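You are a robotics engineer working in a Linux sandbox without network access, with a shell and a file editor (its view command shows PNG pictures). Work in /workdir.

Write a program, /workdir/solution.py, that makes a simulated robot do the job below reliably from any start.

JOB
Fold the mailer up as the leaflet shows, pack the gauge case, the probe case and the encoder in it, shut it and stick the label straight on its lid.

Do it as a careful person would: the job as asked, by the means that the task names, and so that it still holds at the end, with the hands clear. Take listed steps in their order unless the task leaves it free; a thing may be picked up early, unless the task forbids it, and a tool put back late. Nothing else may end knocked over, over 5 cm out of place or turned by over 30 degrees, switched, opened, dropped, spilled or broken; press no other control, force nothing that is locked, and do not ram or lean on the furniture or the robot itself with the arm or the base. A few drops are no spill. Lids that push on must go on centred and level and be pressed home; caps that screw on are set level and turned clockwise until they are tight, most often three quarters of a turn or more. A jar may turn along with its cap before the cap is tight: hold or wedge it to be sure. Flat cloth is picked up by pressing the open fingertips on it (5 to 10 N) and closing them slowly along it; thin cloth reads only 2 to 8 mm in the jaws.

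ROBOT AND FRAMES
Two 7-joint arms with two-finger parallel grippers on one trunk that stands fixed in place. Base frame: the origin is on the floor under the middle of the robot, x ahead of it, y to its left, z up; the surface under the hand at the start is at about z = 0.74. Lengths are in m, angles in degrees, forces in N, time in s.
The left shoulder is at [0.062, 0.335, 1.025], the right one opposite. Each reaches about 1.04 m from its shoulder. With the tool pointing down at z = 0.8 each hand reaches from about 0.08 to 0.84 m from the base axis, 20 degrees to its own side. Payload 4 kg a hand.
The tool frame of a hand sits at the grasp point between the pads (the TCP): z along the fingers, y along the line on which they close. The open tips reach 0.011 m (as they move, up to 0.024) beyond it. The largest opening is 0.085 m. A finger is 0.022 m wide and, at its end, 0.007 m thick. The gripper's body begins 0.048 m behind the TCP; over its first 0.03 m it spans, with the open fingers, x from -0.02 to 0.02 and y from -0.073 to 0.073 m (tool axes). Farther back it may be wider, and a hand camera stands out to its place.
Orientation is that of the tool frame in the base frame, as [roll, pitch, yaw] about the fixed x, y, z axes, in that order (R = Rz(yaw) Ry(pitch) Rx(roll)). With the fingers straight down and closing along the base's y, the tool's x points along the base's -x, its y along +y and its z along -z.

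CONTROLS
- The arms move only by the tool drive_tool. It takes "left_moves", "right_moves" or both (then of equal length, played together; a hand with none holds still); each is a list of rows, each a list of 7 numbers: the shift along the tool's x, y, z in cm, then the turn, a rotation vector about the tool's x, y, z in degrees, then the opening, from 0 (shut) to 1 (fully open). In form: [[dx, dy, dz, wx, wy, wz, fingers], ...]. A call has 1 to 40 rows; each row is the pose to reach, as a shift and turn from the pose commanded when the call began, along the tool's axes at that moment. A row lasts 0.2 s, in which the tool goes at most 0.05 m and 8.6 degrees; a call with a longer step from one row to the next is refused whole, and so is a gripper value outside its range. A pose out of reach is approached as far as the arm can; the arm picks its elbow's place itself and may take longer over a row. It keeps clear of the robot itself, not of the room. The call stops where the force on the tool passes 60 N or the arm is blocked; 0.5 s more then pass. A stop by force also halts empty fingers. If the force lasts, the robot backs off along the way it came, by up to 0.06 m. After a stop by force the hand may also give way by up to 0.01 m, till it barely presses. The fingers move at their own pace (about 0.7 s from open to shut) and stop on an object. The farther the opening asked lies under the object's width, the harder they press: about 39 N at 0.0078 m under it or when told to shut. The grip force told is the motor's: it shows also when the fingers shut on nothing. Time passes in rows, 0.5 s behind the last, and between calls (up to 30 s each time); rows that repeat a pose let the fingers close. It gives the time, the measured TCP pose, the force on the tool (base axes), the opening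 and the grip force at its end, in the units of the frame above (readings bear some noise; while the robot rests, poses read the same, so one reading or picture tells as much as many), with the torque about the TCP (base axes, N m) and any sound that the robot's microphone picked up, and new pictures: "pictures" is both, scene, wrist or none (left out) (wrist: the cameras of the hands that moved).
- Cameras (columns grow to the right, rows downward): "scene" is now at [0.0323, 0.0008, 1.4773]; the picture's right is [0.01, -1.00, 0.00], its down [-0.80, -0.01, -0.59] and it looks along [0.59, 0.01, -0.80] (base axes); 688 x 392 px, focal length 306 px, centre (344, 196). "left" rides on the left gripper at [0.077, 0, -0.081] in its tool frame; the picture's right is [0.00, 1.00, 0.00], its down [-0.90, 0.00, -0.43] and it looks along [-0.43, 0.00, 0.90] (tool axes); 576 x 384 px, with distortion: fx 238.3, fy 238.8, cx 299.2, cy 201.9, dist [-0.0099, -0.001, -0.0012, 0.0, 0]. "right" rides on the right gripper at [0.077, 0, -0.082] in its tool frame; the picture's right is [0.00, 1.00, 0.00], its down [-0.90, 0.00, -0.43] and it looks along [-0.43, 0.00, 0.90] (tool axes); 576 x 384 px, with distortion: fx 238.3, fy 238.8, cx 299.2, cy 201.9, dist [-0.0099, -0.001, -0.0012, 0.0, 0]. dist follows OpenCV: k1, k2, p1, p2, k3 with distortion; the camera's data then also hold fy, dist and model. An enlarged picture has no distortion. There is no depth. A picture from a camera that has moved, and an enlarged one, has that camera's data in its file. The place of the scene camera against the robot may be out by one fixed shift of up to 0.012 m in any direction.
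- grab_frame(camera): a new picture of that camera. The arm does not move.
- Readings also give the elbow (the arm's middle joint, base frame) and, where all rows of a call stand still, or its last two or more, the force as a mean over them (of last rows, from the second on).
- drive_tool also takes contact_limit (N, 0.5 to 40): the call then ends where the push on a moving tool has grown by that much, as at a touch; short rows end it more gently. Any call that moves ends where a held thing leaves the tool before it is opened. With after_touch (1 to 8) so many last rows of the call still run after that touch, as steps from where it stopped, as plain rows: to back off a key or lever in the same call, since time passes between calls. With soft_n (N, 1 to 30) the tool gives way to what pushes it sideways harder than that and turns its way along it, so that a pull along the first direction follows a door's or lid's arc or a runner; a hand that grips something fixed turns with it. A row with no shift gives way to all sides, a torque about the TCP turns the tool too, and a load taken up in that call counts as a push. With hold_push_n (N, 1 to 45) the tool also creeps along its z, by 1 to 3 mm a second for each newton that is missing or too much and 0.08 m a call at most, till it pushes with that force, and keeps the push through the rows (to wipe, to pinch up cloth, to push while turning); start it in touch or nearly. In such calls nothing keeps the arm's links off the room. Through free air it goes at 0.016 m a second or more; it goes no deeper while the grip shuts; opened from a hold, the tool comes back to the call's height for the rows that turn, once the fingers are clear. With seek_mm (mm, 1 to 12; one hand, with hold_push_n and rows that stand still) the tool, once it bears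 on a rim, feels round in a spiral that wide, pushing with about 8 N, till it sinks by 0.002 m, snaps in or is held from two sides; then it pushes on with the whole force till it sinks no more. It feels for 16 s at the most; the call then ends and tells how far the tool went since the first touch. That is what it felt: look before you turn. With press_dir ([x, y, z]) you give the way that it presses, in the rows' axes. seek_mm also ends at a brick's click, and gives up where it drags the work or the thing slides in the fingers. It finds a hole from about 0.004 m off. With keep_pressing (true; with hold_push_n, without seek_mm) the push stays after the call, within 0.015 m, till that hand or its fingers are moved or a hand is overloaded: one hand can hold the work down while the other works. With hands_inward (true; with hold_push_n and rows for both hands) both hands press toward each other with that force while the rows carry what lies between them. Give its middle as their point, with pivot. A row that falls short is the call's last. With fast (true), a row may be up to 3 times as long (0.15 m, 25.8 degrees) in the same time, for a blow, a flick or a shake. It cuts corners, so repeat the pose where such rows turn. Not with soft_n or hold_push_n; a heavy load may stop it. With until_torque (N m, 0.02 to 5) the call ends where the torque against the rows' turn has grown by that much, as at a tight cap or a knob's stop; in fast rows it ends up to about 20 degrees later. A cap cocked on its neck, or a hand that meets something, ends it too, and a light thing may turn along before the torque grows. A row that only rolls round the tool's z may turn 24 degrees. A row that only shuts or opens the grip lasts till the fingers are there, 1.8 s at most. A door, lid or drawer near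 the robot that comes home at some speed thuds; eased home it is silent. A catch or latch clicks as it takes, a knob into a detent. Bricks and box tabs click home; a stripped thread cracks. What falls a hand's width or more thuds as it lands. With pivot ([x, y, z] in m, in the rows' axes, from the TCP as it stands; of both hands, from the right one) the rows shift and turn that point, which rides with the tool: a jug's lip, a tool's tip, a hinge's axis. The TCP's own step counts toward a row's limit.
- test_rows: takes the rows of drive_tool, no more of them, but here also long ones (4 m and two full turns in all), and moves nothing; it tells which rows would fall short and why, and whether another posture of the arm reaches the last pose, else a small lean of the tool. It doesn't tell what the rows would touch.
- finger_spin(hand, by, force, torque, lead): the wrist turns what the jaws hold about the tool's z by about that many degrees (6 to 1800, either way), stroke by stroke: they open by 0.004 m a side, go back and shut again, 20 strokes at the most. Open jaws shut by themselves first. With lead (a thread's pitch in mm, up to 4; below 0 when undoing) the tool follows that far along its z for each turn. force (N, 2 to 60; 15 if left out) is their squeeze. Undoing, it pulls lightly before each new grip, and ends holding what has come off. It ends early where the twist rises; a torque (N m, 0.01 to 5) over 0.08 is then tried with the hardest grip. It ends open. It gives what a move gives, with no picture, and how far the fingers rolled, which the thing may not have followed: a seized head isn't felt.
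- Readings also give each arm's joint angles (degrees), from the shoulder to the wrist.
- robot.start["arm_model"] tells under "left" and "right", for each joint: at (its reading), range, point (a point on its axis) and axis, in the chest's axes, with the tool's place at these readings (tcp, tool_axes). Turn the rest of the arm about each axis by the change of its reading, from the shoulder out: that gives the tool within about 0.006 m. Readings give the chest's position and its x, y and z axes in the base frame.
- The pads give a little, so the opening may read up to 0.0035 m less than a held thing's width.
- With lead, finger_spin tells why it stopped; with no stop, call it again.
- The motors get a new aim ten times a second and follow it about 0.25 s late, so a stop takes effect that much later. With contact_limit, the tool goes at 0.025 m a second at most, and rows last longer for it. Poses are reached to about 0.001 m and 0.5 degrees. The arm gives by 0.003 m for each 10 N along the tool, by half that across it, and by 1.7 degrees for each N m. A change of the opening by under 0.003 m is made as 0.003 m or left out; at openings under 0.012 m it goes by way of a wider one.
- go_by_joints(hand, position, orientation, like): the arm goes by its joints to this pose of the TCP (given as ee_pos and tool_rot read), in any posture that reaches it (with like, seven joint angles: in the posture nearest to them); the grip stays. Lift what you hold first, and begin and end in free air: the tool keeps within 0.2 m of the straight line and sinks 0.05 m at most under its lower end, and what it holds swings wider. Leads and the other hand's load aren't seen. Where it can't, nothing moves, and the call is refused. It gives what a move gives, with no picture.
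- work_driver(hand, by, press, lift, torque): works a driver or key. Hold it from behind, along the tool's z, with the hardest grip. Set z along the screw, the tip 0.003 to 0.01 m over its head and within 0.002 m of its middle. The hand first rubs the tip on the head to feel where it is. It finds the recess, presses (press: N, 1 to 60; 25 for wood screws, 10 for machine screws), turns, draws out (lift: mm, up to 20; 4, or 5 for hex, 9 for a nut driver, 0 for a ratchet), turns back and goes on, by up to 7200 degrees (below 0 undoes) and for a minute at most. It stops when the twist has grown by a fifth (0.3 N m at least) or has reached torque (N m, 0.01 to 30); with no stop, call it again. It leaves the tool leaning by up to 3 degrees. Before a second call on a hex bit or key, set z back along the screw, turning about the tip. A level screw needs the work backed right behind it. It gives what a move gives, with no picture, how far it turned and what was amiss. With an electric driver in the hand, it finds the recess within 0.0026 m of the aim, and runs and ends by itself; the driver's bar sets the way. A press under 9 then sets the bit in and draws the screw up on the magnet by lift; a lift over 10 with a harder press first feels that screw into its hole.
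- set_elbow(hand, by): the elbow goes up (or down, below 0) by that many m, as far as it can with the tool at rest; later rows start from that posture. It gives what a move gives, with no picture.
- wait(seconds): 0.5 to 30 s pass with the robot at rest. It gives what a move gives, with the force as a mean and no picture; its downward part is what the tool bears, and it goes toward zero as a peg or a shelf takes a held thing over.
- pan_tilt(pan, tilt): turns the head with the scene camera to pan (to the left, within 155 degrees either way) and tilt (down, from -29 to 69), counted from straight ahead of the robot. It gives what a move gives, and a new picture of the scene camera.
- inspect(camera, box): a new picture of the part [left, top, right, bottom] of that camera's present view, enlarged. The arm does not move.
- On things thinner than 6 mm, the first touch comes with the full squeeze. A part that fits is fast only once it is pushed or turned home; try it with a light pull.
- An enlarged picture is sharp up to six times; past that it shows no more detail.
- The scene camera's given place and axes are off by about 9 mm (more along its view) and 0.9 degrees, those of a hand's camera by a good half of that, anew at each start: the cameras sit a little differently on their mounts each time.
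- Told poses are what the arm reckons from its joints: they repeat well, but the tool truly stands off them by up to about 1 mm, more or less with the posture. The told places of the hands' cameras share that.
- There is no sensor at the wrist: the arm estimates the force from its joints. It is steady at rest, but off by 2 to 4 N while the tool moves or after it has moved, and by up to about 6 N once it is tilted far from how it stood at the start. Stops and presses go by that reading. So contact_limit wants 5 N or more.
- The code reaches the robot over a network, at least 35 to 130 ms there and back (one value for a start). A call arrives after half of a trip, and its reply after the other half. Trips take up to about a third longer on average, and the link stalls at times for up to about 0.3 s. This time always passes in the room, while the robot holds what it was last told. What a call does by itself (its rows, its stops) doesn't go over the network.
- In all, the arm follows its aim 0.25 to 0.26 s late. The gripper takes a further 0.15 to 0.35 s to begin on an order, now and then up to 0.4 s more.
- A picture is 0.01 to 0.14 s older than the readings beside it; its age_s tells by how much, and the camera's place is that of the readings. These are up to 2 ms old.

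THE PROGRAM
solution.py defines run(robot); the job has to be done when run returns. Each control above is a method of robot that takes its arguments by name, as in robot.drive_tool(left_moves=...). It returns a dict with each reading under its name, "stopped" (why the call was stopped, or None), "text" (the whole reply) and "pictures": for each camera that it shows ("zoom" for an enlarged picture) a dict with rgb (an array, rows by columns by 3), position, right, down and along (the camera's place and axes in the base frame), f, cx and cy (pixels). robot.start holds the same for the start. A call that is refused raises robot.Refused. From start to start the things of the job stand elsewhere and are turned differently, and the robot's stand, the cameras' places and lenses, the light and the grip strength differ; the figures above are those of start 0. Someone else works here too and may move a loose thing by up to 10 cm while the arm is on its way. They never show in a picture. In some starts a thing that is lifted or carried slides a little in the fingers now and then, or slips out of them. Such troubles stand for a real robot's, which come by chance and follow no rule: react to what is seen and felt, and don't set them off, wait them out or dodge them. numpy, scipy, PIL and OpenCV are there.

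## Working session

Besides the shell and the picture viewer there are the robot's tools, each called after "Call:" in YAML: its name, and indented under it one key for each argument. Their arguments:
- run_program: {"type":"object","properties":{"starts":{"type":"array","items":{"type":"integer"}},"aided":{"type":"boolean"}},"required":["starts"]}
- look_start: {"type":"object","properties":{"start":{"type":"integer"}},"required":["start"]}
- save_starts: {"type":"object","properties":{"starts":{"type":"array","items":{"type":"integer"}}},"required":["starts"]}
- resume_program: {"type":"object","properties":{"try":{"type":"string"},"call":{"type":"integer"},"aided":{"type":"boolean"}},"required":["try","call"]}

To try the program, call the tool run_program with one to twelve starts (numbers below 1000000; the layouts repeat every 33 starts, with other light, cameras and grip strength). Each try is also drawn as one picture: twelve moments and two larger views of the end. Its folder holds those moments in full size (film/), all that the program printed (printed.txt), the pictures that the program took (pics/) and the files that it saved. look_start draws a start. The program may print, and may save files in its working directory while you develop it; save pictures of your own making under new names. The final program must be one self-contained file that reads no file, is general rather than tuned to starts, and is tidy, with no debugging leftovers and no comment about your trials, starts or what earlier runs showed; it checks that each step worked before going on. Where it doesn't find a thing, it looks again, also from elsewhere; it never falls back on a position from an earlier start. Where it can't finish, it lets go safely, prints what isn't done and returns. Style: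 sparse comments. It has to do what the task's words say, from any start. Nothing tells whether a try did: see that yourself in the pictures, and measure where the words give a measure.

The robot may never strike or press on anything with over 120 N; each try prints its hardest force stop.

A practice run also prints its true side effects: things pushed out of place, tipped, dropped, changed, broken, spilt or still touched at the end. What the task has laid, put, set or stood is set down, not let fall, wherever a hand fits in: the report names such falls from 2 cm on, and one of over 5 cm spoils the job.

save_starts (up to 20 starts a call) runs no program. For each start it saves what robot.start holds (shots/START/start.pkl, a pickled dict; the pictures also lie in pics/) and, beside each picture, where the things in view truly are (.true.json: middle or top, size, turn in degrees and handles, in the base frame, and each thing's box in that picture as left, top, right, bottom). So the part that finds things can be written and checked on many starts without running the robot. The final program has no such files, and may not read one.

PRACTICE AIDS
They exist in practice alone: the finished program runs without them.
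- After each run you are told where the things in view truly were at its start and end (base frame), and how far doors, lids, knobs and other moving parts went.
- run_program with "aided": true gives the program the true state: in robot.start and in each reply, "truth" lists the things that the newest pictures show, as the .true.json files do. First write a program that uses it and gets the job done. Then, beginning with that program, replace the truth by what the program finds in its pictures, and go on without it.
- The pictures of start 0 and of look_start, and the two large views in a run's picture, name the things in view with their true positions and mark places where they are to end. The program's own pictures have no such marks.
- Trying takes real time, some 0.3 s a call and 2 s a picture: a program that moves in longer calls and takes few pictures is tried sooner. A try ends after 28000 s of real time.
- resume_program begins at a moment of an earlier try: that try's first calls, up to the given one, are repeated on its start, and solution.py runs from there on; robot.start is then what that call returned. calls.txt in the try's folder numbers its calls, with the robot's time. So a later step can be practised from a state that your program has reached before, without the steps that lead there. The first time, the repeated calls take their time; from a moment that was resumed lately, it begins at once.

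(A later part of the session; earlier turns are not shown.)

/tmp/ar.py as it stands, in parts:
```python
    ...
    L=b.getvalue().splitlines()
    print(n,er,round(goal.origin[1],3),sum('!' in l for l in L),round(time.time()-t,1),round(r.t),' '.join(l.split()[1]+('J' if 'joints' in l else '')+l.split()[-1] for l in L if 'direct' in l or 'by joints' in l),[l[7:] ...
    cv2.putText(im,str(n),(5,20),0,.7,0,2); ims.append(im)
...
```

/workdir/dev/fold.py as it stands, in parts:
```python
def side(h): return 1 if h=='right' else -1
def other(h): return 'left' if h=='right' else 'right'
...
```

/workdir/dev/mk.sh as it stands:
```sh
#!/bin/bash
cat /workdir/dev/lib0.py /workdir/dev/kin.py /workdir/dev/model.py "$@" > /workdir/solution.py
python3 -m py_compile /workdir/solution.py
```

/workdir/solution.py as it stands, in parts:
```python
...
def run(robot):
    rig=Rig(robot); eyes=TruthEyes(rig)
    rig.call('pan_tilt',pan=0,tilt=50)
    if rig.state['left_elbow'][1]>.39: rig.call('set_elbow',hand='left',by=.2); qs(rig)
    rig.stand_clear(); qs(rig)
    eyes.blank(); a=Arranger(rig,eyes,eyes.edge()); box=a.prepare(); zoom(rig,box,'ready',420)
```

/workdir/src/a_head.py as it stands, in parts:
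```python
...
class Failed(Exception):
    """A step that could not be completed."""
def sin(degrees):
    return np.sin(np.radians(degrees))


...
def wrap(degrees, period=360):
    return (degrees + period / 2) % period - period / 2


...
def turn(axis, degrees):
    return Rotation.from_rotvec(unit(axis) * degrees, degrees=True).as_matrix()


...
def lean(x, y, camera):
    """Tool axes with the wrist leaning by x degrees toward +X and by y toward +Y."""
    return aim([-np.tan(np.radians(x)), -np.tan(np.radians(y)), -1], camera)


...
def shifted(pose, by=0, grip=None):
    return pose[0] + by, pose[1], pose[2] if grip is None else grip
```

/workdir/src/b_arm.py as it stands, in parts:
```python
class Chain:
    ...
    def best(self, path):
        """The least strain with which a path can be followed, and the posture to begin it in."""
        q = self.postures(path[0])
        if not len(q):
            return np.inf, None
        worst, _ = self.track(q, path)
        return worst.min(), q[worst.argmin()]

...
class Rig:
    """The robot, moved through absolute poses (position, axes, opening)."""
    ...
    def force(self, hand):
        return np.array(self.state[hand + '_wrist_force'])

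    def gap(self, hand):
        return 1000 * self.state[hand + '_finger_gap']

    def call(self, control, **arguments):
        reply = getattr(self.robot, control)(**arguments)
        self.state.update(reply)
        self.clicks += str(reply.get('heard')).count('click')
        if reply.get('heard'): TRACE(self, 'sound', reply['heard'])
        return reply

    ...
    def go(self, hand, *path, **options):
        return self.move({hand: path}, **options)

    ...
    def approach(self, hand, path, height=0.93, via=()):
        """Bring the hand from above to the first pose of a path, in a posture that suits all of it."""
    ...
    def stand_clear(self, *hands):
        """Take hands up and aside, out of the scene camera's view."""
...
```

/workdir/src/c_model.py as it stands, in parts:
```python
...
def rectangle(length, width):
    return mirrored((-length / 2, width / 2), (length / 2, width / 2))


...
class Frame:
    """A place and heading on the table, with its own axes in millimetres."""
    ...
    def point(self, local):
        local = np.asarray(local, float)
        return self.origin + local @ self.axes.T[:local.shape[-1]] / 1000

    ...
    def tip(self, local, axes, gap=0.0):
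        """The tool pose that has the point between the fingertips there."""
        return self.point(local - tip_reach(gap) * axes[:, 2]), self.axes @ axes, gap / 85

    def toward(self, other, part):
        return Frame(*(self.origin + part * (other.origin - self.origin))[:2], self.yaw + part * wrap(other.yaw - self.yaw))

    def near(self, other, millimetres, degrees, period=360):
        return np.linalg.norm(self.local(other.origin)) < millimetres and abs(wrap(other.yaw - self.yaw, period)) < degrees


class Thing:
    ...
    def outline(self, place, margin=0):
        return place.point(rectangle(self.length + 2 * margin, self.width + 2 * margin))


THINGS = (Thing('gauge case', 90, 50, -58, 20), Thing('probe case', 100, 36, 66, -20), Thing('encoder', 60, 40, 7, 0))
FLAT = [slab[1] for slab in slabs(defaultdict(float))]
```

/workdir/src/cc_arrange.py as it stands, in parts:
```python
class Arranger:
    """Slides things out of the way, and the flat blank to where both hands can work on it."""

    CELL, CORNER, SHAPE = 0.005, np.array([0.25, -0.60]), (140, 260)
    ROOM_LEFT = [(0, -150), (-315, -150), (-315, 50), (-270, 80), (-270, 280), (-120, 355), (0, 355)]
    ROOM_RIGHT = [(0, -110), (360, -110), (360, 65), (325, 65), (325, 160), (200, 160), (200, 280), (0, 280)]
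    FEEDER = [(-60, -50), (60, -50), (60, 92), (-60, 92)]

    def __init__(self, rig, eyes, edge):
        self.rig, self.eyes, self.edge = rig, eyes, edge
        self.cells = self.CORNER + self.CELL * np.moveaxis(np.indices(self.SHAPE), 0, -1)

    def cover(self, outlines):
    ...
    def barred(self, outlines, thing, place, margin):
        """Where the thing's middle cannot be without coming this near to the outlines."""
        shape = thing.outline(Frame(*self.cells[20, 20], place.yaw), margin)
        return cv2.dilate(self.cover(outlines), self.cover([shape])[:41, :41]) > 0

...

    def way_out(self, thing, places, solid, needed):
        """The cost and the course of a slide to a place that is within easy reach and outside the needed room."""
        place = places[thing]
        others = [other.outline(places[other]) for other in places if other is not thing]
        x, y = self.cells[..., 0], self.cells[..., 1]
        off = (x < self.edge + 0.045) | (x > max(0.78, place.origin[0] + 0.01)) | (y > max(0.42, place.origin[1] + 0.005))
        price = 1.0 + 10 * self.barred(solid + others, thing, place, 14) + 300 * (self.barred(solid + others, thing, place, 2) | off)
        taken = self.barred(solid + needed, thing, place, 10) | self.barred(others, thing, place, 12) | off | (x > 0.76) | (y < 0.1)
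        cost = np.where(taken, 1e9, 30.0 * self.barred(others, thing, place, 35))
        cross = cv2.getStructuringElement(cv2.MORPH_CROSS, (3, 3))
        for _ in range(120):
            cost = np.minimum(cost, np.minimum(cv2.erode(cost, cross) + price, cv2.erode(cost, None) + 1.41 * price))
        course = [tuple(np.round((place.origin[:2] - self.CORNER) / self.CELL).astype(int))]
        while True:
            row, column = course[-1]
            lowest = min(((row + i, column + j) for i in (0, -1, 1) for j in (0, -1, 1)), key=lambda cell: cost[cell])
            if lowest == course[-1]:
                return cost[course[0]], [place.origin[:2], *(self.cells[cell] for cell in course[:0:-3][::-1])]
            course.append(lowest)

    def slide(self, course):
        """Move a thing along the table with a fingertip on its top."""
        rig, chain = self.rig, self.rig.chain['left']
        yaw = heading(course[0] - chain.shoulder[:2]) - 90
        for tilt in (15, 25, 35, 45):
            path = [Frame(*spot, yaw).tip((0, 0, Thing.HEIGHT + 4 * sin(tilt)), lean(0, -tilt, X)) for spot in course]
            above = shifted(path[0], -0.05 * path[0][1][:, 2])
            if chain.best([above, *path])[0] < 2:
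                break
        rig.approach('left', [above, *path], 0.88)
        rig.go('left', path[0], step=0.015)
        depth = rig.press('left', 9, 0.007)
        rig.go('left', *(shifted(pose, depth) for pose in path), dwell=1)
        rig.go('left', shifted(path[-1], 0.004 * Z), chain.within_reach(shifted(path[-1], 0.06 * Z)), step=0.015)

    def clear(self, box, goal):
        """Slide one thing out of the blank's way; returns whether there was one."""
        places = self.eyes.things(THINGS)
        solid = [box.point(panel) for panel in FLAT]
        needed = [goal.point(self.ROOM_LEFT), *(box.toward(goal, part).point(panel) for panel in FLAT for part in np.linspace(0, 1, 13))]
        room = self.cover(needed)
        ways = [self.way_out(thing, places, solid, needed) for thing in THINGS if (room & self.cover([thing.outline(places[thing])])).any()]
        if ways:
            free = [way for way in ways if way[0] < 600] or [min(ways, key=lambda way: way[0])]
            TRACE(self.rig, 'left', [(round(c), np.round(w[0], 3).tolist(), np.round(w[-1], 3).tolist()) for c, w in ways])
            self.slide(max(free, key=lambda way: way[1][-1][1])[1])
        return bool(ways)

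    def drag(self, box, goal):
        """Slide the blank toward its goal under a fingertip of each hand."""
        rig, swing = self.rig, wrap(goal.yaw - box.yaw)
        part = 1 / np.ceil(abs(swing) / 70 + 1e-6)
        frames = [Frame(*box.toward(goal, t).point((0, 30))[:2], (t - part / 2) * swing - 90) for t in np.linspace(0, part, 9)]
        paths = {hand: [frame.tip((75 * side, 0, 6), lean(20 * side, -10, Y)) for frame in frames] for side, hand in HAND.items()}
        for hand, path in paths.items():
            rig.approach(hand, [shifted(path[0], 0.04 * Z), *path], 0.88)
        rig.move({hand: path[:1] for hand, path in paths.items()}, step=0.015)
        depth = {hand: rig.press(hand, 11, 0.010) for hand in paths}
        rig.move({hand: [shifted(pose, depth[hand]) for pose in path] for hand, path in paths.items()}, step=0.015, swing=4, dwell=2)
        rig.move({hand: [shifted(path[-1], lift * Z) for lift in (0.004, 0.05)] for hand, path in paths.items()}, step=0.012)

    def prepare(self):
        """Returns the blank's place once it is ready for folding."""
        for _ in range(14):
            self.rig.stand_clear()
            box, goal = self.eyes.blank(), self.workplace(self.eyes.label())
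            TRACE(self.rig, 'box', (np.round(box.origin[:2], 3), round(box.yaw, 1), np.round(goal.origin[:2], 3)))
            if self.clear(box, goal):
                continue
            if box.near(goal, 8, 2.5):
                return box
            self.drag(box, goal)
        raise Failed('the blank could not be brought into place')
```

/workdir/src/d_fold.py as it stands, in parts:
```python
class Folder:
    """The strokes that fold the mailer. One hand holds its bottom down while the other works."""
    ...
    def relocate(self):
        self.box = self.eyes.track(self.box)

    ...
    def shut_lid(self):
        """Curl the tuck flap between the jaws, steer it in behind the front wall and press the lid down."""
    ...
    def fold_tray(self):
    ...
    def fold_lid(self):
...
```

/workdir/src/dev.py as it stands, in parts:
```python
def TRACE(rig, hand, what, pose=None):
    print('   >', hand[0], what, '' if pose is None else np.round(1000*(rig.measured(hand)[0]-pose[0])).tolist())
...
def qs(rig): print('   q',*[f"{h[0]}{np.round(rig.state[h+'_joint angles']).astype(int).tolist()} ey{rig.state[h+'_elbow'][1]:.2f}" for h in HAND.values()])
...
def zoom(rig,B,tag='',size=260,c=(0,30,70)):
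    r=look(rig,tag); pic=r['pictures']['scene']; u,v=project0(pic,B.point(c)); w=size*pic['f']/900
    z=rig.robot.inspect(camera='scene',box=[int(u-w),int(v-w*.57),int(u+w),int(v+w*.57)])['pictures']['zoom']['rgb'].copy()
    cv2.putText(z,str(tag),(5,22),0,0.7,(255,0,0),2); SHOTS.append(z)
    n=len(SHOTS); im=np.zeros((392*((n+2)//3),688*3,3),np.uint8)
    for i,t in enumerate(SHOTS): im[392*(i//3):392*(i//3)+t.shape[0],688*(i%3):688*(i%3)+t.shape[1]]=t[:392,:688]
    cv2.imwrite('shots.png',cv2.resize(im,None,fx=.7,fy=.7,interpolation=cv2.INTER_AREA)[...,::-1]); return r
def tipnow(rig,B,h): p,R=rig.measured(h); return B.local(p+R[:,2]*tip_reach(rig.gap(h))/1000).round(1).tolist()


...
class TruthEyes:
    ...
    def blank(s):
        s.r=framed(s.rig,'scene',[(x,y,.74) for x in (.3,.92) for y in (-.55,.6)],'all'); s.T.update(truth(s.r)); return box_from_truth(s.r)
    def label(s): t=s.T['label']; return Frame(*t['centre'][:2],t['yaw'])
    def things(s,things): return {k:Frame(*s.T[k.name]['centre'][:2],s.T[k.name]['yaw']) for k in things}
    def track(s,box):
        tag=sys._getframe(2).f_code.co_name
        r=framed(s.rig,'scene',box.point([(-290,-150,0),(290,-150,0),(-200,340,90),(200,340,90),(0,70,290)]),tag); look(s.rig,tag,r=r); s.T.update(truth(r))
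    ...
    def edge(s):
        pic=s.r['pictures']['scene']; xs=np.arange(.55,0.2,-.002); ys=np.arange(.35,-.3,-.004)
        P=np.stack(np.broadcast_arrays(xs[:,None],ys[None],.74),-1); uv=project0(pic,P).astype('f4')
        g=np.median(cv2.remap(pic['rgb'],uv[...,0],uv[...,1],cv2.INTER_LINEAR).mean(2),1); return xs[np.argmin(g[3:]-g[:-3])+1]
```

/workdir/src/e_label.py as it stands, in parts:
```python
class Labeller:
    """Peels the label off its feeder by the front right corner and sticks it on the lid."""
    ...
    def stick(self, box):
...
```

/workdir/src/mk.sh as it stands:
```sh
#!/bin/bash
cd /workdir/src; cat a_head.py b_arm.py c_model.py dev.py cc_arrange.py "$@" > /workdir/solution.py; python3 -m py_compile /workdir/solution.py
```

```bash
cd /workdir; cat > src/f_pack.py <<'E'


class Packer:
    """Puts the things into the mailer with the left hand."""

    LEAN = 15
    GATE = (-240, -52)
    ROOM = [(0, -150), (-215, -150), (-215, 600), (0, 600)]

    def __init__(self, rig, eyes, arranger, box):
        self.rig, self.eyes, self.arranger, self.box = rig, eyes, arranger, box

    def holding(self, frame, gap, at=(0, 0, 0), turned=np.eye(3)):
        """The pose that holds a thing which lies along the frame's Y, with the middle of its underside here."""
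        return frame.tip(at + turned @ (0, 0, 7), turned @ lean(0, -self.LEAN, -Y), gap)

    def grasp(self, thing, frame):
        return [self.holding(frame, thing.width + 28, at) for at in ((0, -12, 45), (0, 0, 0))]

    def carry(self, thing, frame):
        """The way, low over the table, to the mailer's side."""
        gate = Frame(*self.box.point(self.GATE)[:2], self.box.yaw)
        twist = wrap(frame.yaw - gate.yaw - 70) + 70
        frames = [Frame(*frame.toward(gate, t).origin[:2], frame.yaw - t * twist) for t in np.linspace(0, 1, 5)]
        return [shifted(self.holding(frame, thing.width, (0, 0, 28)), grip=(thing.width - 8) / 85) for frame in frames]

    def entry(self, thing):
        """The way in under the tuck flap and down to the thing's place."""
        rests = 3.5 + thing.width / 2 * abs(sin(thing.tilt))
        keys = [(-200, -52, 105, 4, 0), (-110, -52, 112, 8, 0), (0, -50, 112, 12, 0), (0, -8, 98, 12, 0), (0, 0, 72, 12, 0),
                (thing.slot * 0.3, 3, 45, 6, 0.6), (thing.slot * 0.9, 4, rests + 14, 0, 1), (thing.slot, 4, rests, 0, 1)]
        return [shifted(self.holding(self.box, thing.width, (x, y, z), turn(Y, tilt * thing.tilt) @ turn(X, pitch)),
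                        grip=(thing.width - 8) / 85) for x, y, z, pitch, tilt in keys]

    def choose_end(self, thing, places):
        """The frame in which to take a thing, or None if it has to be slid to a better place first."""
        place, cover, chain = places[thing], self.arranger.cover, self.rig.chain['left']
        others = cover([other.outline(places[other]) for other in places if other is not thing])
        if ((cover([place.point(rectangle(40, thing.width + 60))]) & others).any()
                or (cover([thing.outline(place)]) & cover([self.box.point(self.ROOM)])).any()):
            return None
        frames = [Frame(*place.origin[:2], place.yaw + turned) for turned in (-90, 90)]
        frames = [frame for frame in frames if frame.point((0, -135))[1] < max(0.47, place.origin[1] + 0.05)]
        costs = [chain.best([*self.grasp(thing, frame), *self.carry(thing, frame), *self.entry(thing)])[0] for frame in frames]
        TRACE(self.rig, 'left', np.round(costs, 1))
        return frames[np.argmin(costs)] if min(costs) < 5 else None

    def held(self, thing):
        return abs(self.rig.gap('left') - thing.width) < 4

    def take(self, thing, frame):
        rig, (above, around), way = self.rig, self.grasp(thing, frame), self.carry(thing, frame)
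        rig.approach('left', [above, around, *way, *self.entry(thing)], 0.90)
        if not rig.go('left', around, step=0.015, contact_limit=10):
            rig.go('left', shifted(self.holding(frame, thing.width), grip=way[0][2]), dwell=4)
            TRACE(rig, 'left', f"gap {rig.gap('left')}")
            if self.held(thing):
                rig.go('left', *way, step=0.02)
                if self.held(thing):
                    return True
                rig.go('left', shifted(rig.aimed['left'], -0.022 * Z), step=0.01, contact_limit=8)
        rig.grip('left', 1.0, 3)
        return False

    def stow(self, thing):
        rig, way, loose = self.rig, self.entry(thing), (thing.width + 7) / 85
        rig.go('left', *way[:3], step=0.025)
        for pose in way[3:]:
            s = rig.go('left', pose, step=0.012, contact_limit=12); print('   ', bool(s), np.round(rig.force('left')), tipnow(rig, self.box, 'left'), rig.gap('left'))
        held = self.held(thing)
        rig.grip('left', loose, 3)
        rig.go('left', shifted(way[-2], 0.004 * Z, loose), step=0.008)
        rig.go('left', *(shifted(pose, grip=loose) for pose in way[-3::-1]), step=0.025)
        return held

    def pack(self):
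        for number, thing in enumerate(THINGS):
            for _ in range(6):
                self.rig.stand_clear('left')
                places = self.eyes.things(THINGS[number:])
                frame = self.choose_end(thing, places)
                if frame is None:
                    self.arranger.slide(self.arranger.way_out(thing, places, [], [self.box.point(self.ROOM)], 0.62, 35)[1])
                elif self.take(thing, frame) and self.stow(thing):
                    break
            else:
                raise Failed(f'the {thing.name} could not be packed')
E
python3 - <<'E'
s=open('/workdir/src/cc_arrange.py').read()
s=s.replace("(-270, 280), (-120, 355), (0, 355)]","(-270, 600), (0, 600)]")
s=s.replace("def way_out(self, thing, places, solid, needed):","def way_out(self, thing, places, solid, needed, farthest=0.82, apart=12):")
s=s.replace("""        off = (x < self.edge + 0.045) | (x > max(0.78, place.origin[0] + 0.01)) | (y > max(0.42, place.origin[1] + 0.005))""",
"""        leftmost = max(0.415, *(spot.origin[1] for spot in places.values()))
        off = (x < self.edge + 0.045) | (x > max(self.edge + 0.46, place.origin[0] + 0.01)) | (y > leftmost + 0.005)""")
s=s.replace("""self.barred(others, thing, place, 12) | off | (x > 0.76) | (y < 0.1)
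        cost = np.where(taken, 1e9, 30.0 * self.barred(others, thing, place, 35))""","""self.barred(others, thing, place, apart) | off
        cost = np.where(taken | (x > farthest) | (y < 0.1), 1e5, 30 * self.barred(others, thing, place, 35) + 300 * np.maximum(x - 0.66, 0))""")
s=s[:s.index("    def clear(self")]+'''    def clear(self, box, goal, settled):
        """Slide one thing out of the way of the blank or, once that has settled, of the hands."""
        places = self.eyes.things(THINGS)
        solid = [box.point(panel) for panel in FLAT]
        swept = [box.toward(goal, part).point(panel) for panel in FLAT for part in np.linspace(0, 1, 13)]
        needed = [goal.point(self.ROOM_LEFT), *swept]
        room = self.cover(needed if settled else swept)
        ways = [self.way_out(thing, places, solid, needed) for thing in THINGS if (room & self.cover([thing.outline(places[thing], 2)])).any()]
        TRACE(self.rig, 'left', [(round(c), np.round(w[0], 3).tolist(), np.round(w[-1], 3).tolist()) for c, w in ways])
        ways = [way for cost, way in ways if cost < max(600, min(2000, cost + 1 if cost == min(way[0] for way in ways) else 0))]
        if ways:
            self.slide(max(ways, key=lambda way: way[-1][1]))
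        return bool(ways)

'''+s[s.index("    def drag(self"):]
s=s.replace("""            if self.clear(box, goal):
                continue
            if box.near(goal, 8, 2.5):
""","""            settled = box.near(goal, 8, 2.5)
            if self.clear(box, goal, settled):
                continue
            if settled:
""")
s=s.replace("""        ways = [way for cost, way in ways if cost < max(600, min(2000, cost + 1 if cost == min(way[0] for way in ways) else 0))]
        if ways:
            self.slide(max(ways, key=lambda way: way[-1][1]))
        return bool(ways)
""","""        for most in (500, 2500):
            courses = [course for cost, course in ways if cost < most]
            if courses:
                self.slide(max(courses, key=lambda course: course[-1][1]))
                return True
        return False
""")
s=s.replace("lean(0, -tilt, X)) for spot in course]","lean(0, -tilt, camera)) for spot in course]").replace("        for tilt in (15, 25, 35, 45):","        camera = X if max(course[0][1], course[-1][1]) > 0.33 else -X\n        for tilt in (15, 25, 35, 45):")
open('/workdir/src/cc_arrange.py','w').write(s)
s=open('/workdir/src/dev.py').read()
s=s.replace("    def things(s,things): return","    def things(s,things):\n        if s.r['time']<s.rig.state['time']-.5: s.blank()\n        return")
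open('/workdir/src/dev.py','w').write(s)
s=open('/tmp/ar.py').read().replace("if '> l [' in l]","if '> l [(' in l]"); open('/tmp/ar.py','w').write(s)
E
cat > src/t1.py <<'E'

def run(robot):
    rig=Rig(robot); eyes=TruthEyes(rig)
    rig.call('pan_tilt',pan=0,tilt=50)
    if rig.state['left_elbow'][1]>.39: rig.call('set_elbow',hand='left',by=.2); qs(rig)
    rig.stand_clear(); qs(rig)
    eyes.blank(); a=Arranger(rig,eyes,eyes.edge()); box=a.prepare(); zoom(rig,box,'ready',420)
    f=Folder(rig,eyes,box); f.fold_tray(); zoom(rig,f.box,'tray'); f.fold_lid(); rig.stand_clear(); f.relocate(); zoom(rig,f.box,'lid')
    Packer(rig,eyes,a,f.box).pack(); rig.stand_clear(); f.relocate(); zoom(rig,f.box,'packed',200)
    f.shut_lid(); rig.stand_clear(); f.relocate()
    L=Labeller(rig); eyes.blank(); L.take(eyes.label(),f.box); L.stick(f.box); rig.stand_clear(); f.relocate()
E
src/mk.sh d_fold.py e_label.py f_pack.py t1.py; python3 /tmp/ar.py
```

```text
0  0.035 0 1.5 65 lJ0.7 lJ0.2 rJ0.2 ['[(40']
1  0.035 0 2.4 89 lJ0.0 lJ0.1 rJ0.2 l0.1 l0.0 ['[(61', '[(31', '[(59']
2  0.035 0 1.7 58 l0.1 rJ0.1 l0.0 l0.0 ['[(19', '[(21']
3  0.035 0 2.3 90 l0.0 l0.1 lJ0.7 rJ0.2 lJ0.5 ['[(66', '[(56', '[(347']
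4 the left arm cannot reach its work 0.035 0 1.1 45 lJ0.1 rJ0.2 ['[(12']
5  0.05 0 0.8 25 l0.0 r0.1 []
6  0.05 0 1.7 69 lJ0.4 lJ0.2 r0.0 l0.0 ['[(24', '[(14']
7  0.035 0 2.4 75 lJ0.6 l0.2 r0.1 l0.0 l0.0 ['[(231', '[(21', '[(95']
8  0.035 0 1.1 46 lJ0.6 rJ0.1 []
9  0.035 0 1.1 49 l0.0 r0.0 l0.0 l0.0 ['[(29', '[(82']
10  0.055 0 0.8 56 l0.1 rJ0.2 lJ0.3 ['[(33']
11  0.035 0 1.5 97 lJ0.1 rJ0.2 lJ0.9 lJ0.0 l0.0 ['[(6', '[(10', '[(61']
12  0.035 0 0.9 55 lJ0.4 lJ0.1 r0.0 ['[(34']
13  0.035 2 0.9 54 lJ0.3 rJ0.2 l0.0 ['[(13']
14  0.035 0 1.6 91 l0.1 lJ0.3 lJ0.3 r0.0 lJ0.2 ['[(25', '[(105', '[(9']
15  0.035 0 2.6 112 lJ0.4 lJ0.0 lJ1.0 rJ0.2 lJ0.0 ['[(19', '[(39', '[(68']
16  0.05 0 2.3 103 lJ0.0 lJ0.4 lJ0.9 rJ0.2 l0.1 ['[(65', '[(38', '[(37']
17  0.035 3 3.0 130 lJ0.1 lJ0.5 lJ0.8 rJ0.2 lJ1.8 r0.2 l0.0 ['[(15', '[(28', '[(16']
18  0.035 0 1.8 70 lJ0.1 lJ0.1 r0.1 l0.0 ['[(57', '[(40']
19  0.045 8 1.2 48 lJ0.3 r0.1 l0.0 ['[(49']
```

View /workdir/pics/ar.png

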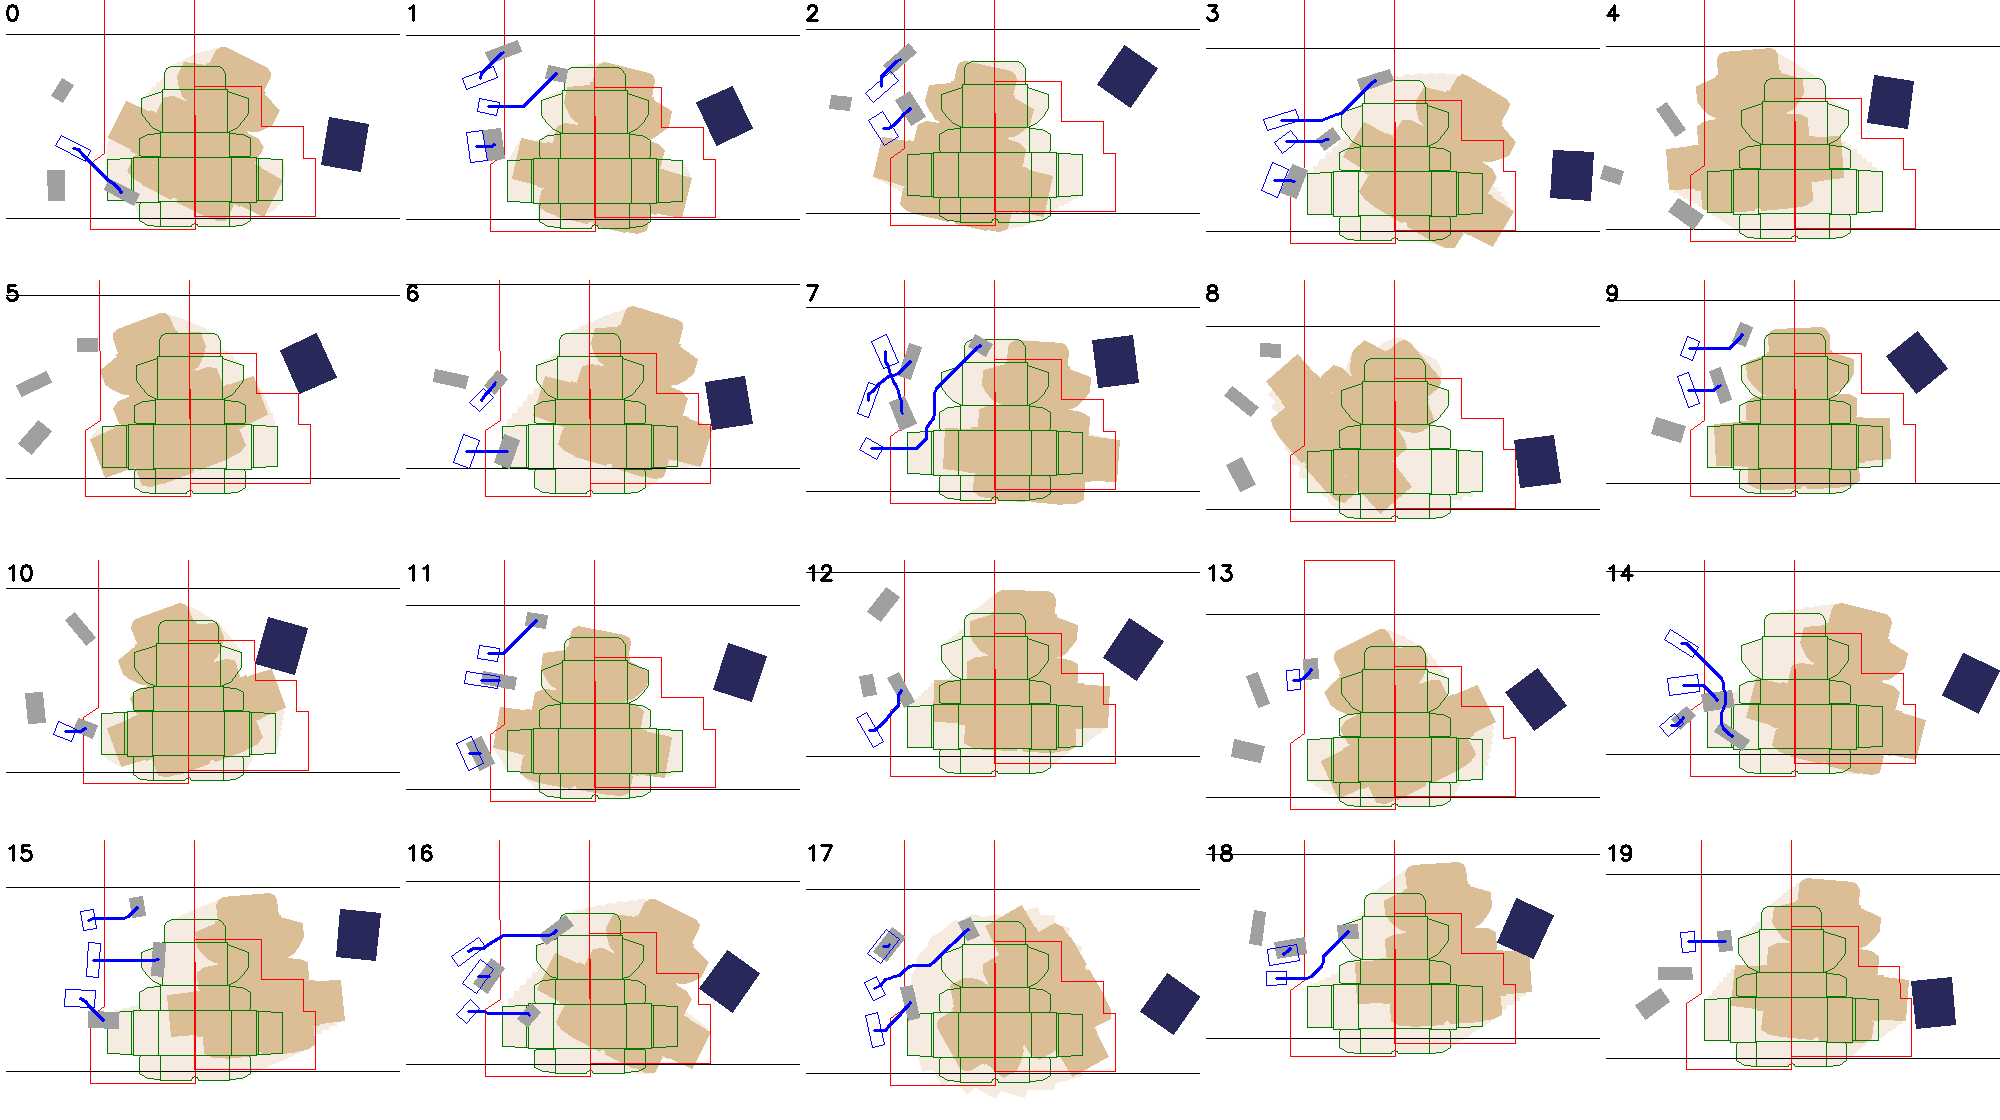

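```bash
cd /workdir; python3 - <<'E'
s=open('/workdir/src/cc_arrange.py').read()
s=s.replace("def clear(self, box, goal, settled):","def clear(self, box, goal):").replace("Slide one thing out of the way of the blank or, once that has settled, of the hands.","Slide one thing out of the way of the blank and the hands; returns whether it did.")
s=s.replace("room = self.cover(needed if settled else swept)","room = self.cover(needed)")
s=s.replace("""            settled = box.near(goal, 8, 2.5)
            if self.clear(box, goal, settled):
                continue
            if settled:
""","""            if self.clear(box, goal):
                continue
            if box.near(goal, 8, 2.5):
""").replace("for tilt in (15, 25, 35, 45):","for tilt in (10, -10, 25, 35, 45):").replace("4 * sin(tilt))","4 * abs(sin(tilt)))")
open('/workdir/src/cc_arrange.py','w').write(s)
E
src/mk.sh d_fold.py e_label.py f_pack.py t1.py; python3 /tmp/ar.py
```

```text
0  0.035 0 1.1 65 lJ0.2 lJ0.2 rJ0.2 ['[(40']
1  0.035 0 1.5 89 lJ0.2 l0.0 l0.0 lJ0.1 rJ0.2 ['[(5', '[(14', '[(79']
2  0.035 0 1.2 71 l0.2 l0.0 lJ0.1 rJ0.1 ['[(41', '[(556']
3  0.035 0 1.6 90 l0.1 l0.0 lJ1.3 lJ0.7 rJ0.2 ['[(12', '[(66', '[(60']
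4  0.035 0 1.0 66 lJ1.6 lJ0.1 rJ0.2 ['[(12']
5  0.05 0 0.5 25 l0.0 r0.1 []
6  0.05 0 1.0 52 l0.1 l0.0 l0.2 r0.0 ['[(24', '[(14']
7  0.035 0 1.6 82 lJ0.0 l0.1 lJ0.0 l0.2 r0.1 ['[(11', '[(30', '[(90']
8  0.035 0 0.7 46 lJ0.6 rJ0.1 []
9  0.035 0 1.0 47 l0.0 l0.0 l0.0 r0.0 ['[(29', '[(82']
10  0.055 0 0.8 49 l0.1 l0.1 rJ0.2 ['[(13']
11  0.035 0 1.5 85 lJ0.3 l0.0 l0.7 lJ0.1 rJ0.2 ['[(6', '[(10', '[(61']
12  0.035 0 0.9 55 lJ0.1 lJ0.1 r0.0 ['[(34']
13  0.035 2 0.9 64 lJ0.0 lJ0.3 rJ0.2 ['[(13']
14  0.035 0 1.3 70 l0.0 lJ0.0 l0.1 l0.2 r0.0 ['[(25', '[(25', '[(107']
15  0.035 0 1.6 101 lJ0.2 l0.0 lJ0.9 lJ1.0 rJ0.2 ['[(19', '[(39', '[(73']
16  0.05 0 1.6 101 lJ0.0 lJ0.1 l0.0 lJ0.9 rJ0.2 ['[(7', '[(9', '[(37']
17  0.035 3 2.0 119 lJ0.0 l0.3 l0.0 lJ0.8 rJ0.2 lJ1.8 r0.2 ['[(11', '[(16', '[(16']
18  0.035 0 1.3 47 l0.0 l0.0 l0.1 r0.1 ['[(11', '[(40']
19  0.045 8 1.5 58 lJ0.0 lJ0.3 r0.1 ['[(39']
```

Call:
run_program:
  starts: [17,6,13]
  aided: true

```text
start 17: the program crashed; ended at 7 s after 8 calls; force stops 0; side effects: none; picture: runs/055_start17/film.png
truly, at the start (base frame, m): mailer middle [0.566, -0.121, 0.741], turned 30.0 degrees; gauge case middle [0.706, 0.352, 0.748], turned -38.0 degrees; mailer inside top [0.564, -0.118, 0.743], turned 30.0 degrees; probe case middle [0.532, 0.289, 0.748], turned -167.0 degrees; encoder middle [0.753, 0.114, 0.748], turned -154.0 degrees; label middle [0.511, -0.48, 0.815], turned -125.0 degrees; mailer left outer wall middle [0.439, -0.195, 0.741], turned to 0.0 degrees (shut 90.0, open 0.0); mailer left front ear middle [0.501, -0.278, 0.741], turned to -0.0 degrees (shut 90.0, open 0.0); mailer tuck flap middle [0.412, 0.143, 0.741], turned to -0.0 degrees (shut 90.0, open 0.0); mailer left wall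 top middle [0.404, -0.215, 0.741], turned to 0.0 degrees (shut 90.0, open 0.0); mailer front wall middle [0.618, -0.211, 0.741], turned to 0.0 degrees (shut 90.0, open 0.0); mailer right lid wing middle [0.57, 0.121, 0.741], turned to 0.0 degrees (shut 90.0, open 0.0); mailer left inner wall middle [0.369, -0.235, 0.741], turned to 0.0 degrees (shut 90.0, open 0.0); mailer left back ear middle [0.397, -0.1, 0.741], turned to 0.0 degrees (shut 90.0, open 0.0); mailer lid middle [0.462, 0.057, 0.741], turned to 0.0 degrees (shut 90.0, open 0.0); mailer back wall middle [0.513, -0.031, 0.741], turned to -0.0 degrees (shut 90.0, open 0.0)
truly, at the end (base frame, m): mailer middle [0.566, -0.121, 0.741], turned 30.0 degrees; gauge case middle [0.706, 0.352, 0.748], turned -38.0 degrees; mailer inside top [0.564, -0.118, 0.743], turned 30.0 degrees; probe case middle [0.532, 0.289, 0.748], turned -167.0 degrees; encoder middle [0.753, 0.114, 0.748], turned -154.0 degrees; label middle [0.511, -0.48, 0.815], turned -125.0 degrees; label feeder middle [0.538, -0.499, 0.777], turned -125.0 degrees; mailer left front ear middle [0.501, -0.278, 0.741], turned to -0.0 degrees (shut 90.0, open 0.0); mailer left inner wall middle [0.369, -0.235, 0.741], turned to 0.0 degrees (shut 90.0, open 0.0); mailer left wall top middle [0.404, -0.215, 0.741], turned to 0.0 degrees (shut 90.0, open 0.0); mailer left outer wall middle [0.439, -0.195, 0.741], turned to 0.0 degrees (shut 90.0, open 0.0); mailer tuck flap middle [0.412, 0.143, 0.741], turned to -0.0 degrees (shut 90.0, open 0.0); mailer front wall middle [0.618, -0.211, 0.741], turned to 0.0 degrees (shut 90.0, open 0.0); mailer left back ear middle [0.397, -0.1, 0.741], turned to 0.0 degrees (shut 90.0, open 0.0)
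truly, parts that move: mailer left outer wall turns from 90 (shut) to 0 (open) degrees: 0 at the start, 0 to 0 on the way, 0 at the end; mailer left front ear turns from 90 (shut) to 0 (open) degrees: -0 at the start, -0 to -0 on the way, -0 at the end; mailer tuck flap turns from 90 (shut) to 0 (open) degrees: -0 at the start, -0 to -0 on the way, -0 at the end; mailer left wall top turns from 90 (shut) to 0 (open) degrees: 0 at the start, 0 to 0 on the way, 0 at the end; mailer front wall turns from 90 (shut) to 0 (open) degrees: 0 at the start, 0 to 0 on the way, 0 at the end; mailer right lid wing turns from 90 (shut) to 0 (open) degrees: 0 at the start, 0 to 0 on the way, 0 at the end; mailer left inner wall turns from 90 (shut) to 0 (open) degrees: 0 at the start, 0 to 0 on the way, 0 at the end; mailer left back ear turns from 90 (shut) to 0 (open) degrees: 0 at the start, 0 to 0 on the way, 0 at the end
   q l[-9, 24, -32, 89, 13, 71, 155] ey0.36 r[-16, 32, -53, 84, 26, 77, 142] ey-0.40
   q l[-26, 8, -24, 89, 3, 84, 151] ey0.36 r[-46, 11, -50, 88, 9, 85, 145] ey-0.39
   > b (array([ 0.566, -0.121]), np.float64(30.1), array([0.437, 0.035])) 
Traceback (most recent call last):
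  File "solution.py", line 1106, in run
    eyes.blank(); a=Arranger(rig,eyes,eyes.edge()); box=a.prepare(); zoom(rig,box,'ready',420)
                                                        ~~~~~~~~~^^
  File "solution.py", line 605, in prepare
    if self.clear(box, goal):
       ~~~~~~~~~~^^^^^^^^^^^
  File "solution.py", line 572, in clear
    places = self.eyes.things(THINGS)
  File "solution.py", line 492, in things
    if s.r['time']<s.rig.state['time']-.5: s.blank()
       ~~~^^^^^^^^
KeyError: 'time'

start 6: the program crashed; ended at 6 s after 7 calls; force stops 0; side effects: none; picture: runs/055_start6/film.png
truly, at the start (base frame, m): mailer middle [0.596, -0.049, 0.741], turned -107.0 degrees; gauge case middle [0.506, 0.299, 0.748], turned -20.0 degrees; mailer inside top [0.6, -0.05, 0.743], turned -107.0 degrees; probe case middle [0.723, 0.468, 0.748], turned -101.0 degrees; encoder middle [0.712, 0.332, 0.748], turned 137.0 degrees; label middle [0.63, -0.369, 0.815], turned -81.0 degrees; mailer right outer wall middle [0.553, -0.189, 0.741], turned to -0.0 degrees (shut 90.0, open 0.0); mailer right front ear middle [0.458, -0.148, 0.741], turned to -0.0 degrees (shut 90.0, open 0.0); mailer right wall top middle [0.541, -0.228, 0.741], turned to 0.0 degrees (shut 90.0, open 0.0); mailer front wall middle [0.497, -0.018, 0.741], turned to 0.0 degrees (shut 90.0, open 0.0); mailer right inner wall middle [0.529, -0.266, 0.741], turned to 0.0 degrees (shut 90.0, open 0.0); mailer right back ear middle [0.654, -0.209, 0.741], turned to 0.0 degrees (shut 90.0, open 0.0); mailer back wall middle [0.696, -0.08, 0.741], turned to -0.0 degrees (shut 90.0, open 0.0); mailer left front ear middle [0.538, 0.11, 0.741], turned to -0.0 degrees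 (shut 90.0, open 0.0); mailer left inner wall middle [0.664, 0.168, 0.741], turned to 0.0 degrees (shut 90.0, open 0.0); mailer left outer wall middle [0.64, 0.09, 0.741], turned to -0.0 degrees (shut 90.0, open 0.0)
truly, at the end (base frame, m): mailer middle [0.596, -0.049, 0.741], turned -107.0 degrees; gauge case middle [0.506, 0.299, 0.748], turned -20.0 degrees; mailer inside top [0.6, -0.05, 0.743], turned -107.0 degrees; probe case middle [0.723, 0.468, 0.748], turned -101.0 degrees; encoder middle [0.712, 0.332, 0.748], turned 137.0 degrees; label middle [0.63, -0.369, 0.815], turned -81.0 degrees; mailer right inner wall middle [0.529, -0.266, 0.741], turned to 0.0 degrees (shut 90.0, open 0.0); mailer right wall top middle [0.541, -0.228, 0.741], turned to 0.0 degrees (shut 90.0, open 0.0); label feeder middle [0.663, -0.364, 0.777], turned -81.0 degrees; mailer right front ear middle [0.458, -0.148, 0.741], turned to -0.0 degrees (shut 90.0, open 0.0); mailer right outer wall middle [0.553, -0.189, 0.741], turned to -0.0 degrees (shut 90.0, open 0.0)
truly, parts that move: mailer right outer wall turns from 90 (shut) to 0 (open) degrees: -0 at the start, -0 to -0 on the way, -0 at the end; mailer right front ear turns from 90 (shut) to 0 (open) degrees: -0 at the start, -0 to -0 on the way, -0 at the end; mailer right wall top turns from 90 (shut) to 0 (open) degrees: 0 at the start, 0 to 0 on the way, 0 at the end; mailer front wall turns from 90 (shut) to 0 (open) degrees: 0 at the start, 0 to 0 on the way, 0 at the end; mailer right inner wall turns from 90 (shut) to 0 (open) degrees: 0 at the start, 0 to 0 on the way, 0 at the end; mailer right back ear turns from 90 (shut) to 0 (open) degrees: 0 at the start, 0 to 0 on the way, 0 at the end; mailer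 back wall turns from 90 (shut) to 0 (open) degrees: -0 at the start, -0 to -0 on the way, -0 at the end; mailer left front ear turns from 90 (shut) to 0 (open) degrees: -0 at the start, -0 to -0 on the way, -0 at the end
   q l[56, 13, 77, 91, -13, 86, -158] ey0.25 r[-28, 8, -27, 89, 4, 84, 151] ey-0.36
   > b (array([ 0.596, -0.049]), np.float64(-107.1), array([0.52, 0.05])) 
Traceback (most recent call last):
  File "solution.py", line 1106, in run
    eyes.blank(); a=Arranger(rig,eyes,eyes.edge()); box=a.prepare(); zoom(rig,box,'ready',420)
                                                        ~~~~~~~~~^^
  File "solution.py", line 605, in prepare
    if self.clear(box, goal):
       ~~~~~~~~~~^^^^^^^^^^^
  File "solution.py", line 572, in clear
    places = self.eyes.things(THINGS)
  File "solution.py", line 492, in things
    if s.r['time']<s.rig.state['time']-.5: s.blank()
       ~~~^^^^^^^^
KeyError: 'time'

start 13: the program crashed; ended at 9 s after 8 calls; force stops 0; side effects: none; picture: runs/055_start13/film.png
truly, at the start (base frame, m): mailer middle [0.475, -0.005, 0.741], turned -64.0 degrees; gauge case middle [0.446, 0.477, 0.748], turned 77.0 degrees; mailer inside top [0.479, -0.003, 0.743], turned -64.0 degrees; probe case middle [0.63, 0.446, 0.748], turned 22.0 degrees; encoder middle [0.692, 0.287, 0.748], turned 3.0 degrees; label middle [0.586, -0.401, 0.815], turned -53.0 degrees; mailer front wall middle [0.382, -0.051, 0.741], turned to 0.0 degrees (shut 90.0, open 0.0); mailer right outer wall middle [0.54, -0.136, 0.741], turned to -0.0 degrees (shut 90.0, open 0.0); mailer right front ear middle [0.443, -0.172, 0.741], turned to -0.0 degrees (shut 90.0, open 0.0); mailer back wall middle [0.569, 0.041, 0.741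], turned to -0.0 degrees (shut 90.0, open 0.0); mailer right wall top middle [0.558, -0.172, 0.741], turned to 0.0 degrees (shut 90.0, open 0.0); mailer right back ear middle [0.627, -0.08, 0.741], turned to 0.0 degrees (shut 90.0, open 0.0); mailer left front ear middle [0.323, 0.07, 0.741], turned to -0.0 degrees (shut 90.0, open 0.0); mailer left outer wall middle [0.41, 0.126, 0.741], turned to -0.0 degrees (shut 90.0, open 0.0); mailer right inner wall middle [0.576, -0.209, 0.741], turned to 0.0 degrees (shut 90.0, open 0.0); mailer left back ear middle [0.507, 0.162, 0.741], turned to 0.0 degrees (shut 90.0, open 0.0)
truly, at the end (base frame, m): mailer middle [0.475, -0.005, 0.741], turned -64.0 degrees; gauge case middle [0.446, 0.477, 0.748], turned 77.0 degrees; mailer inside top [0.479, -0.003, 0.743], turned -64.0 degrees; probe case middle [0.63, 0.446, 0.748], turned 22.0 degrees; encoder middle [0.692, 0.287, 0.748], turned 3.0 degrees; label middle [0.586, -0.401, 0.815], turned -53.0 degrees; label feeder middle [0.612, -0.381, 0.777], turned -53.0 degrees; mailer left inner wall middle [0.374, 0.198, 0.741], turned to 0.0 degrees (shut 90.0, open 0.0); mailer right front ear middle [0.443, -0.172, 0.741], turned to -0.0 degrees (shut 90.0, open 0.0); mailer left wall top middle [0.392, 0.162, 0.741], turned to 0.0 degrees (shut 90.0, open 0.0); mailer left back ear middle [0.507, 0.162, 0.741], turned to 0.0 degrees (shut 90.0, open 0.0); mailer right inner wall middle [0.576, -0.209, 0.741], turned to 0.0 degrees (shut 90.0, open 0.0); mailer right wall top middle [0.558, -0.172, 0.741], turned to 0.0 degrees (shut 90.0, open 0.0); mailer left outer wall middle [0.41, 0.126, 0.741], turned to -0.0 degrees (shut 90.0, open 0.0); mailer left lid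 wing middle [0.605, 0.199, 0.741], turned to 0.0 degrees (shut 90.0, open 0.0); mailer right outer wall middle [0.54, -0.136, 0.741], turned to -0.0 degrees (shut 90.0, open 0.0)
truly, parts that move: mailer front wall turns from 90 (shut) to 0 (open) degrees: 0 at the start, 0 to 0 on the way, 0 at the end; mailer right outer wall turns from 90 (shut) to 0 (open) degrees: -0 at the start, -0 to -0 on the way, -0 at the end; mailer right front ear turns from 90 (shut) to 0 (open) degrees: -0 at the start, -0 to -0 on the way, -0 at the end; mailer back wall turns from 90 (shut) to 0 (open) degrees: -0 at the start, -0 to -0 on the way, -0 at the end; mailer right wall top turns from 90 (shut) to 0 (open) degrees: 0 at the start, 0 to 0 on the way, 0 at the end; mailer right back ear turns from 90 (shut) to 0 (open) degrees: 0 at the start, 0 to 0 on the way, 0 at the end; mailer left front ear turns from 90 (shut) to 0 (open) degrees: -0 at the start, -0 to -0 on the way, -0 at the end; mailer left outer wall turns from 90 (shut) to 0 (open) degrees: -0 at the start, -0 to -0 on the way, -0 at the end
   q l[-12, 13, -18, 93, 4, 75, 173] ey0.35 r[25, 29, -17, 82, 8, 70, 138] ey-0.25
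   q l[-16, 7, -12, 89, 2, 84, 153] ey0.35 r[-8, 6, -4, 90, 0, 84, 154] ey-0.34
   > b (array([ 0.475, -0.005]), np.float64(-63.6), array([0.419, 0.035])) 
Traceback (most recent call last):
  File "solution.py", line 1106, in run
    eyes.blank(); a=Arranger(rig,eyes,eyes.edge()); box=a.prepare(); zoom(rig,box,'ready',420)
                                                        ~~~~~~~~~^^
  File "solution.py", line 605, in prepare
    if self.clear(box, goal):
       ~~~~~~~~~~^^^^^^^^^^^
  File "solution.py", line 572, in clear
    places = self.eyes.things(THINGS)
  File "solution.py", line 492, in things
    if s.r['time']<s.rig.state['time']-.5: s.blank()
       ~~~^^^^^^^^
KeyError: 'time'
```

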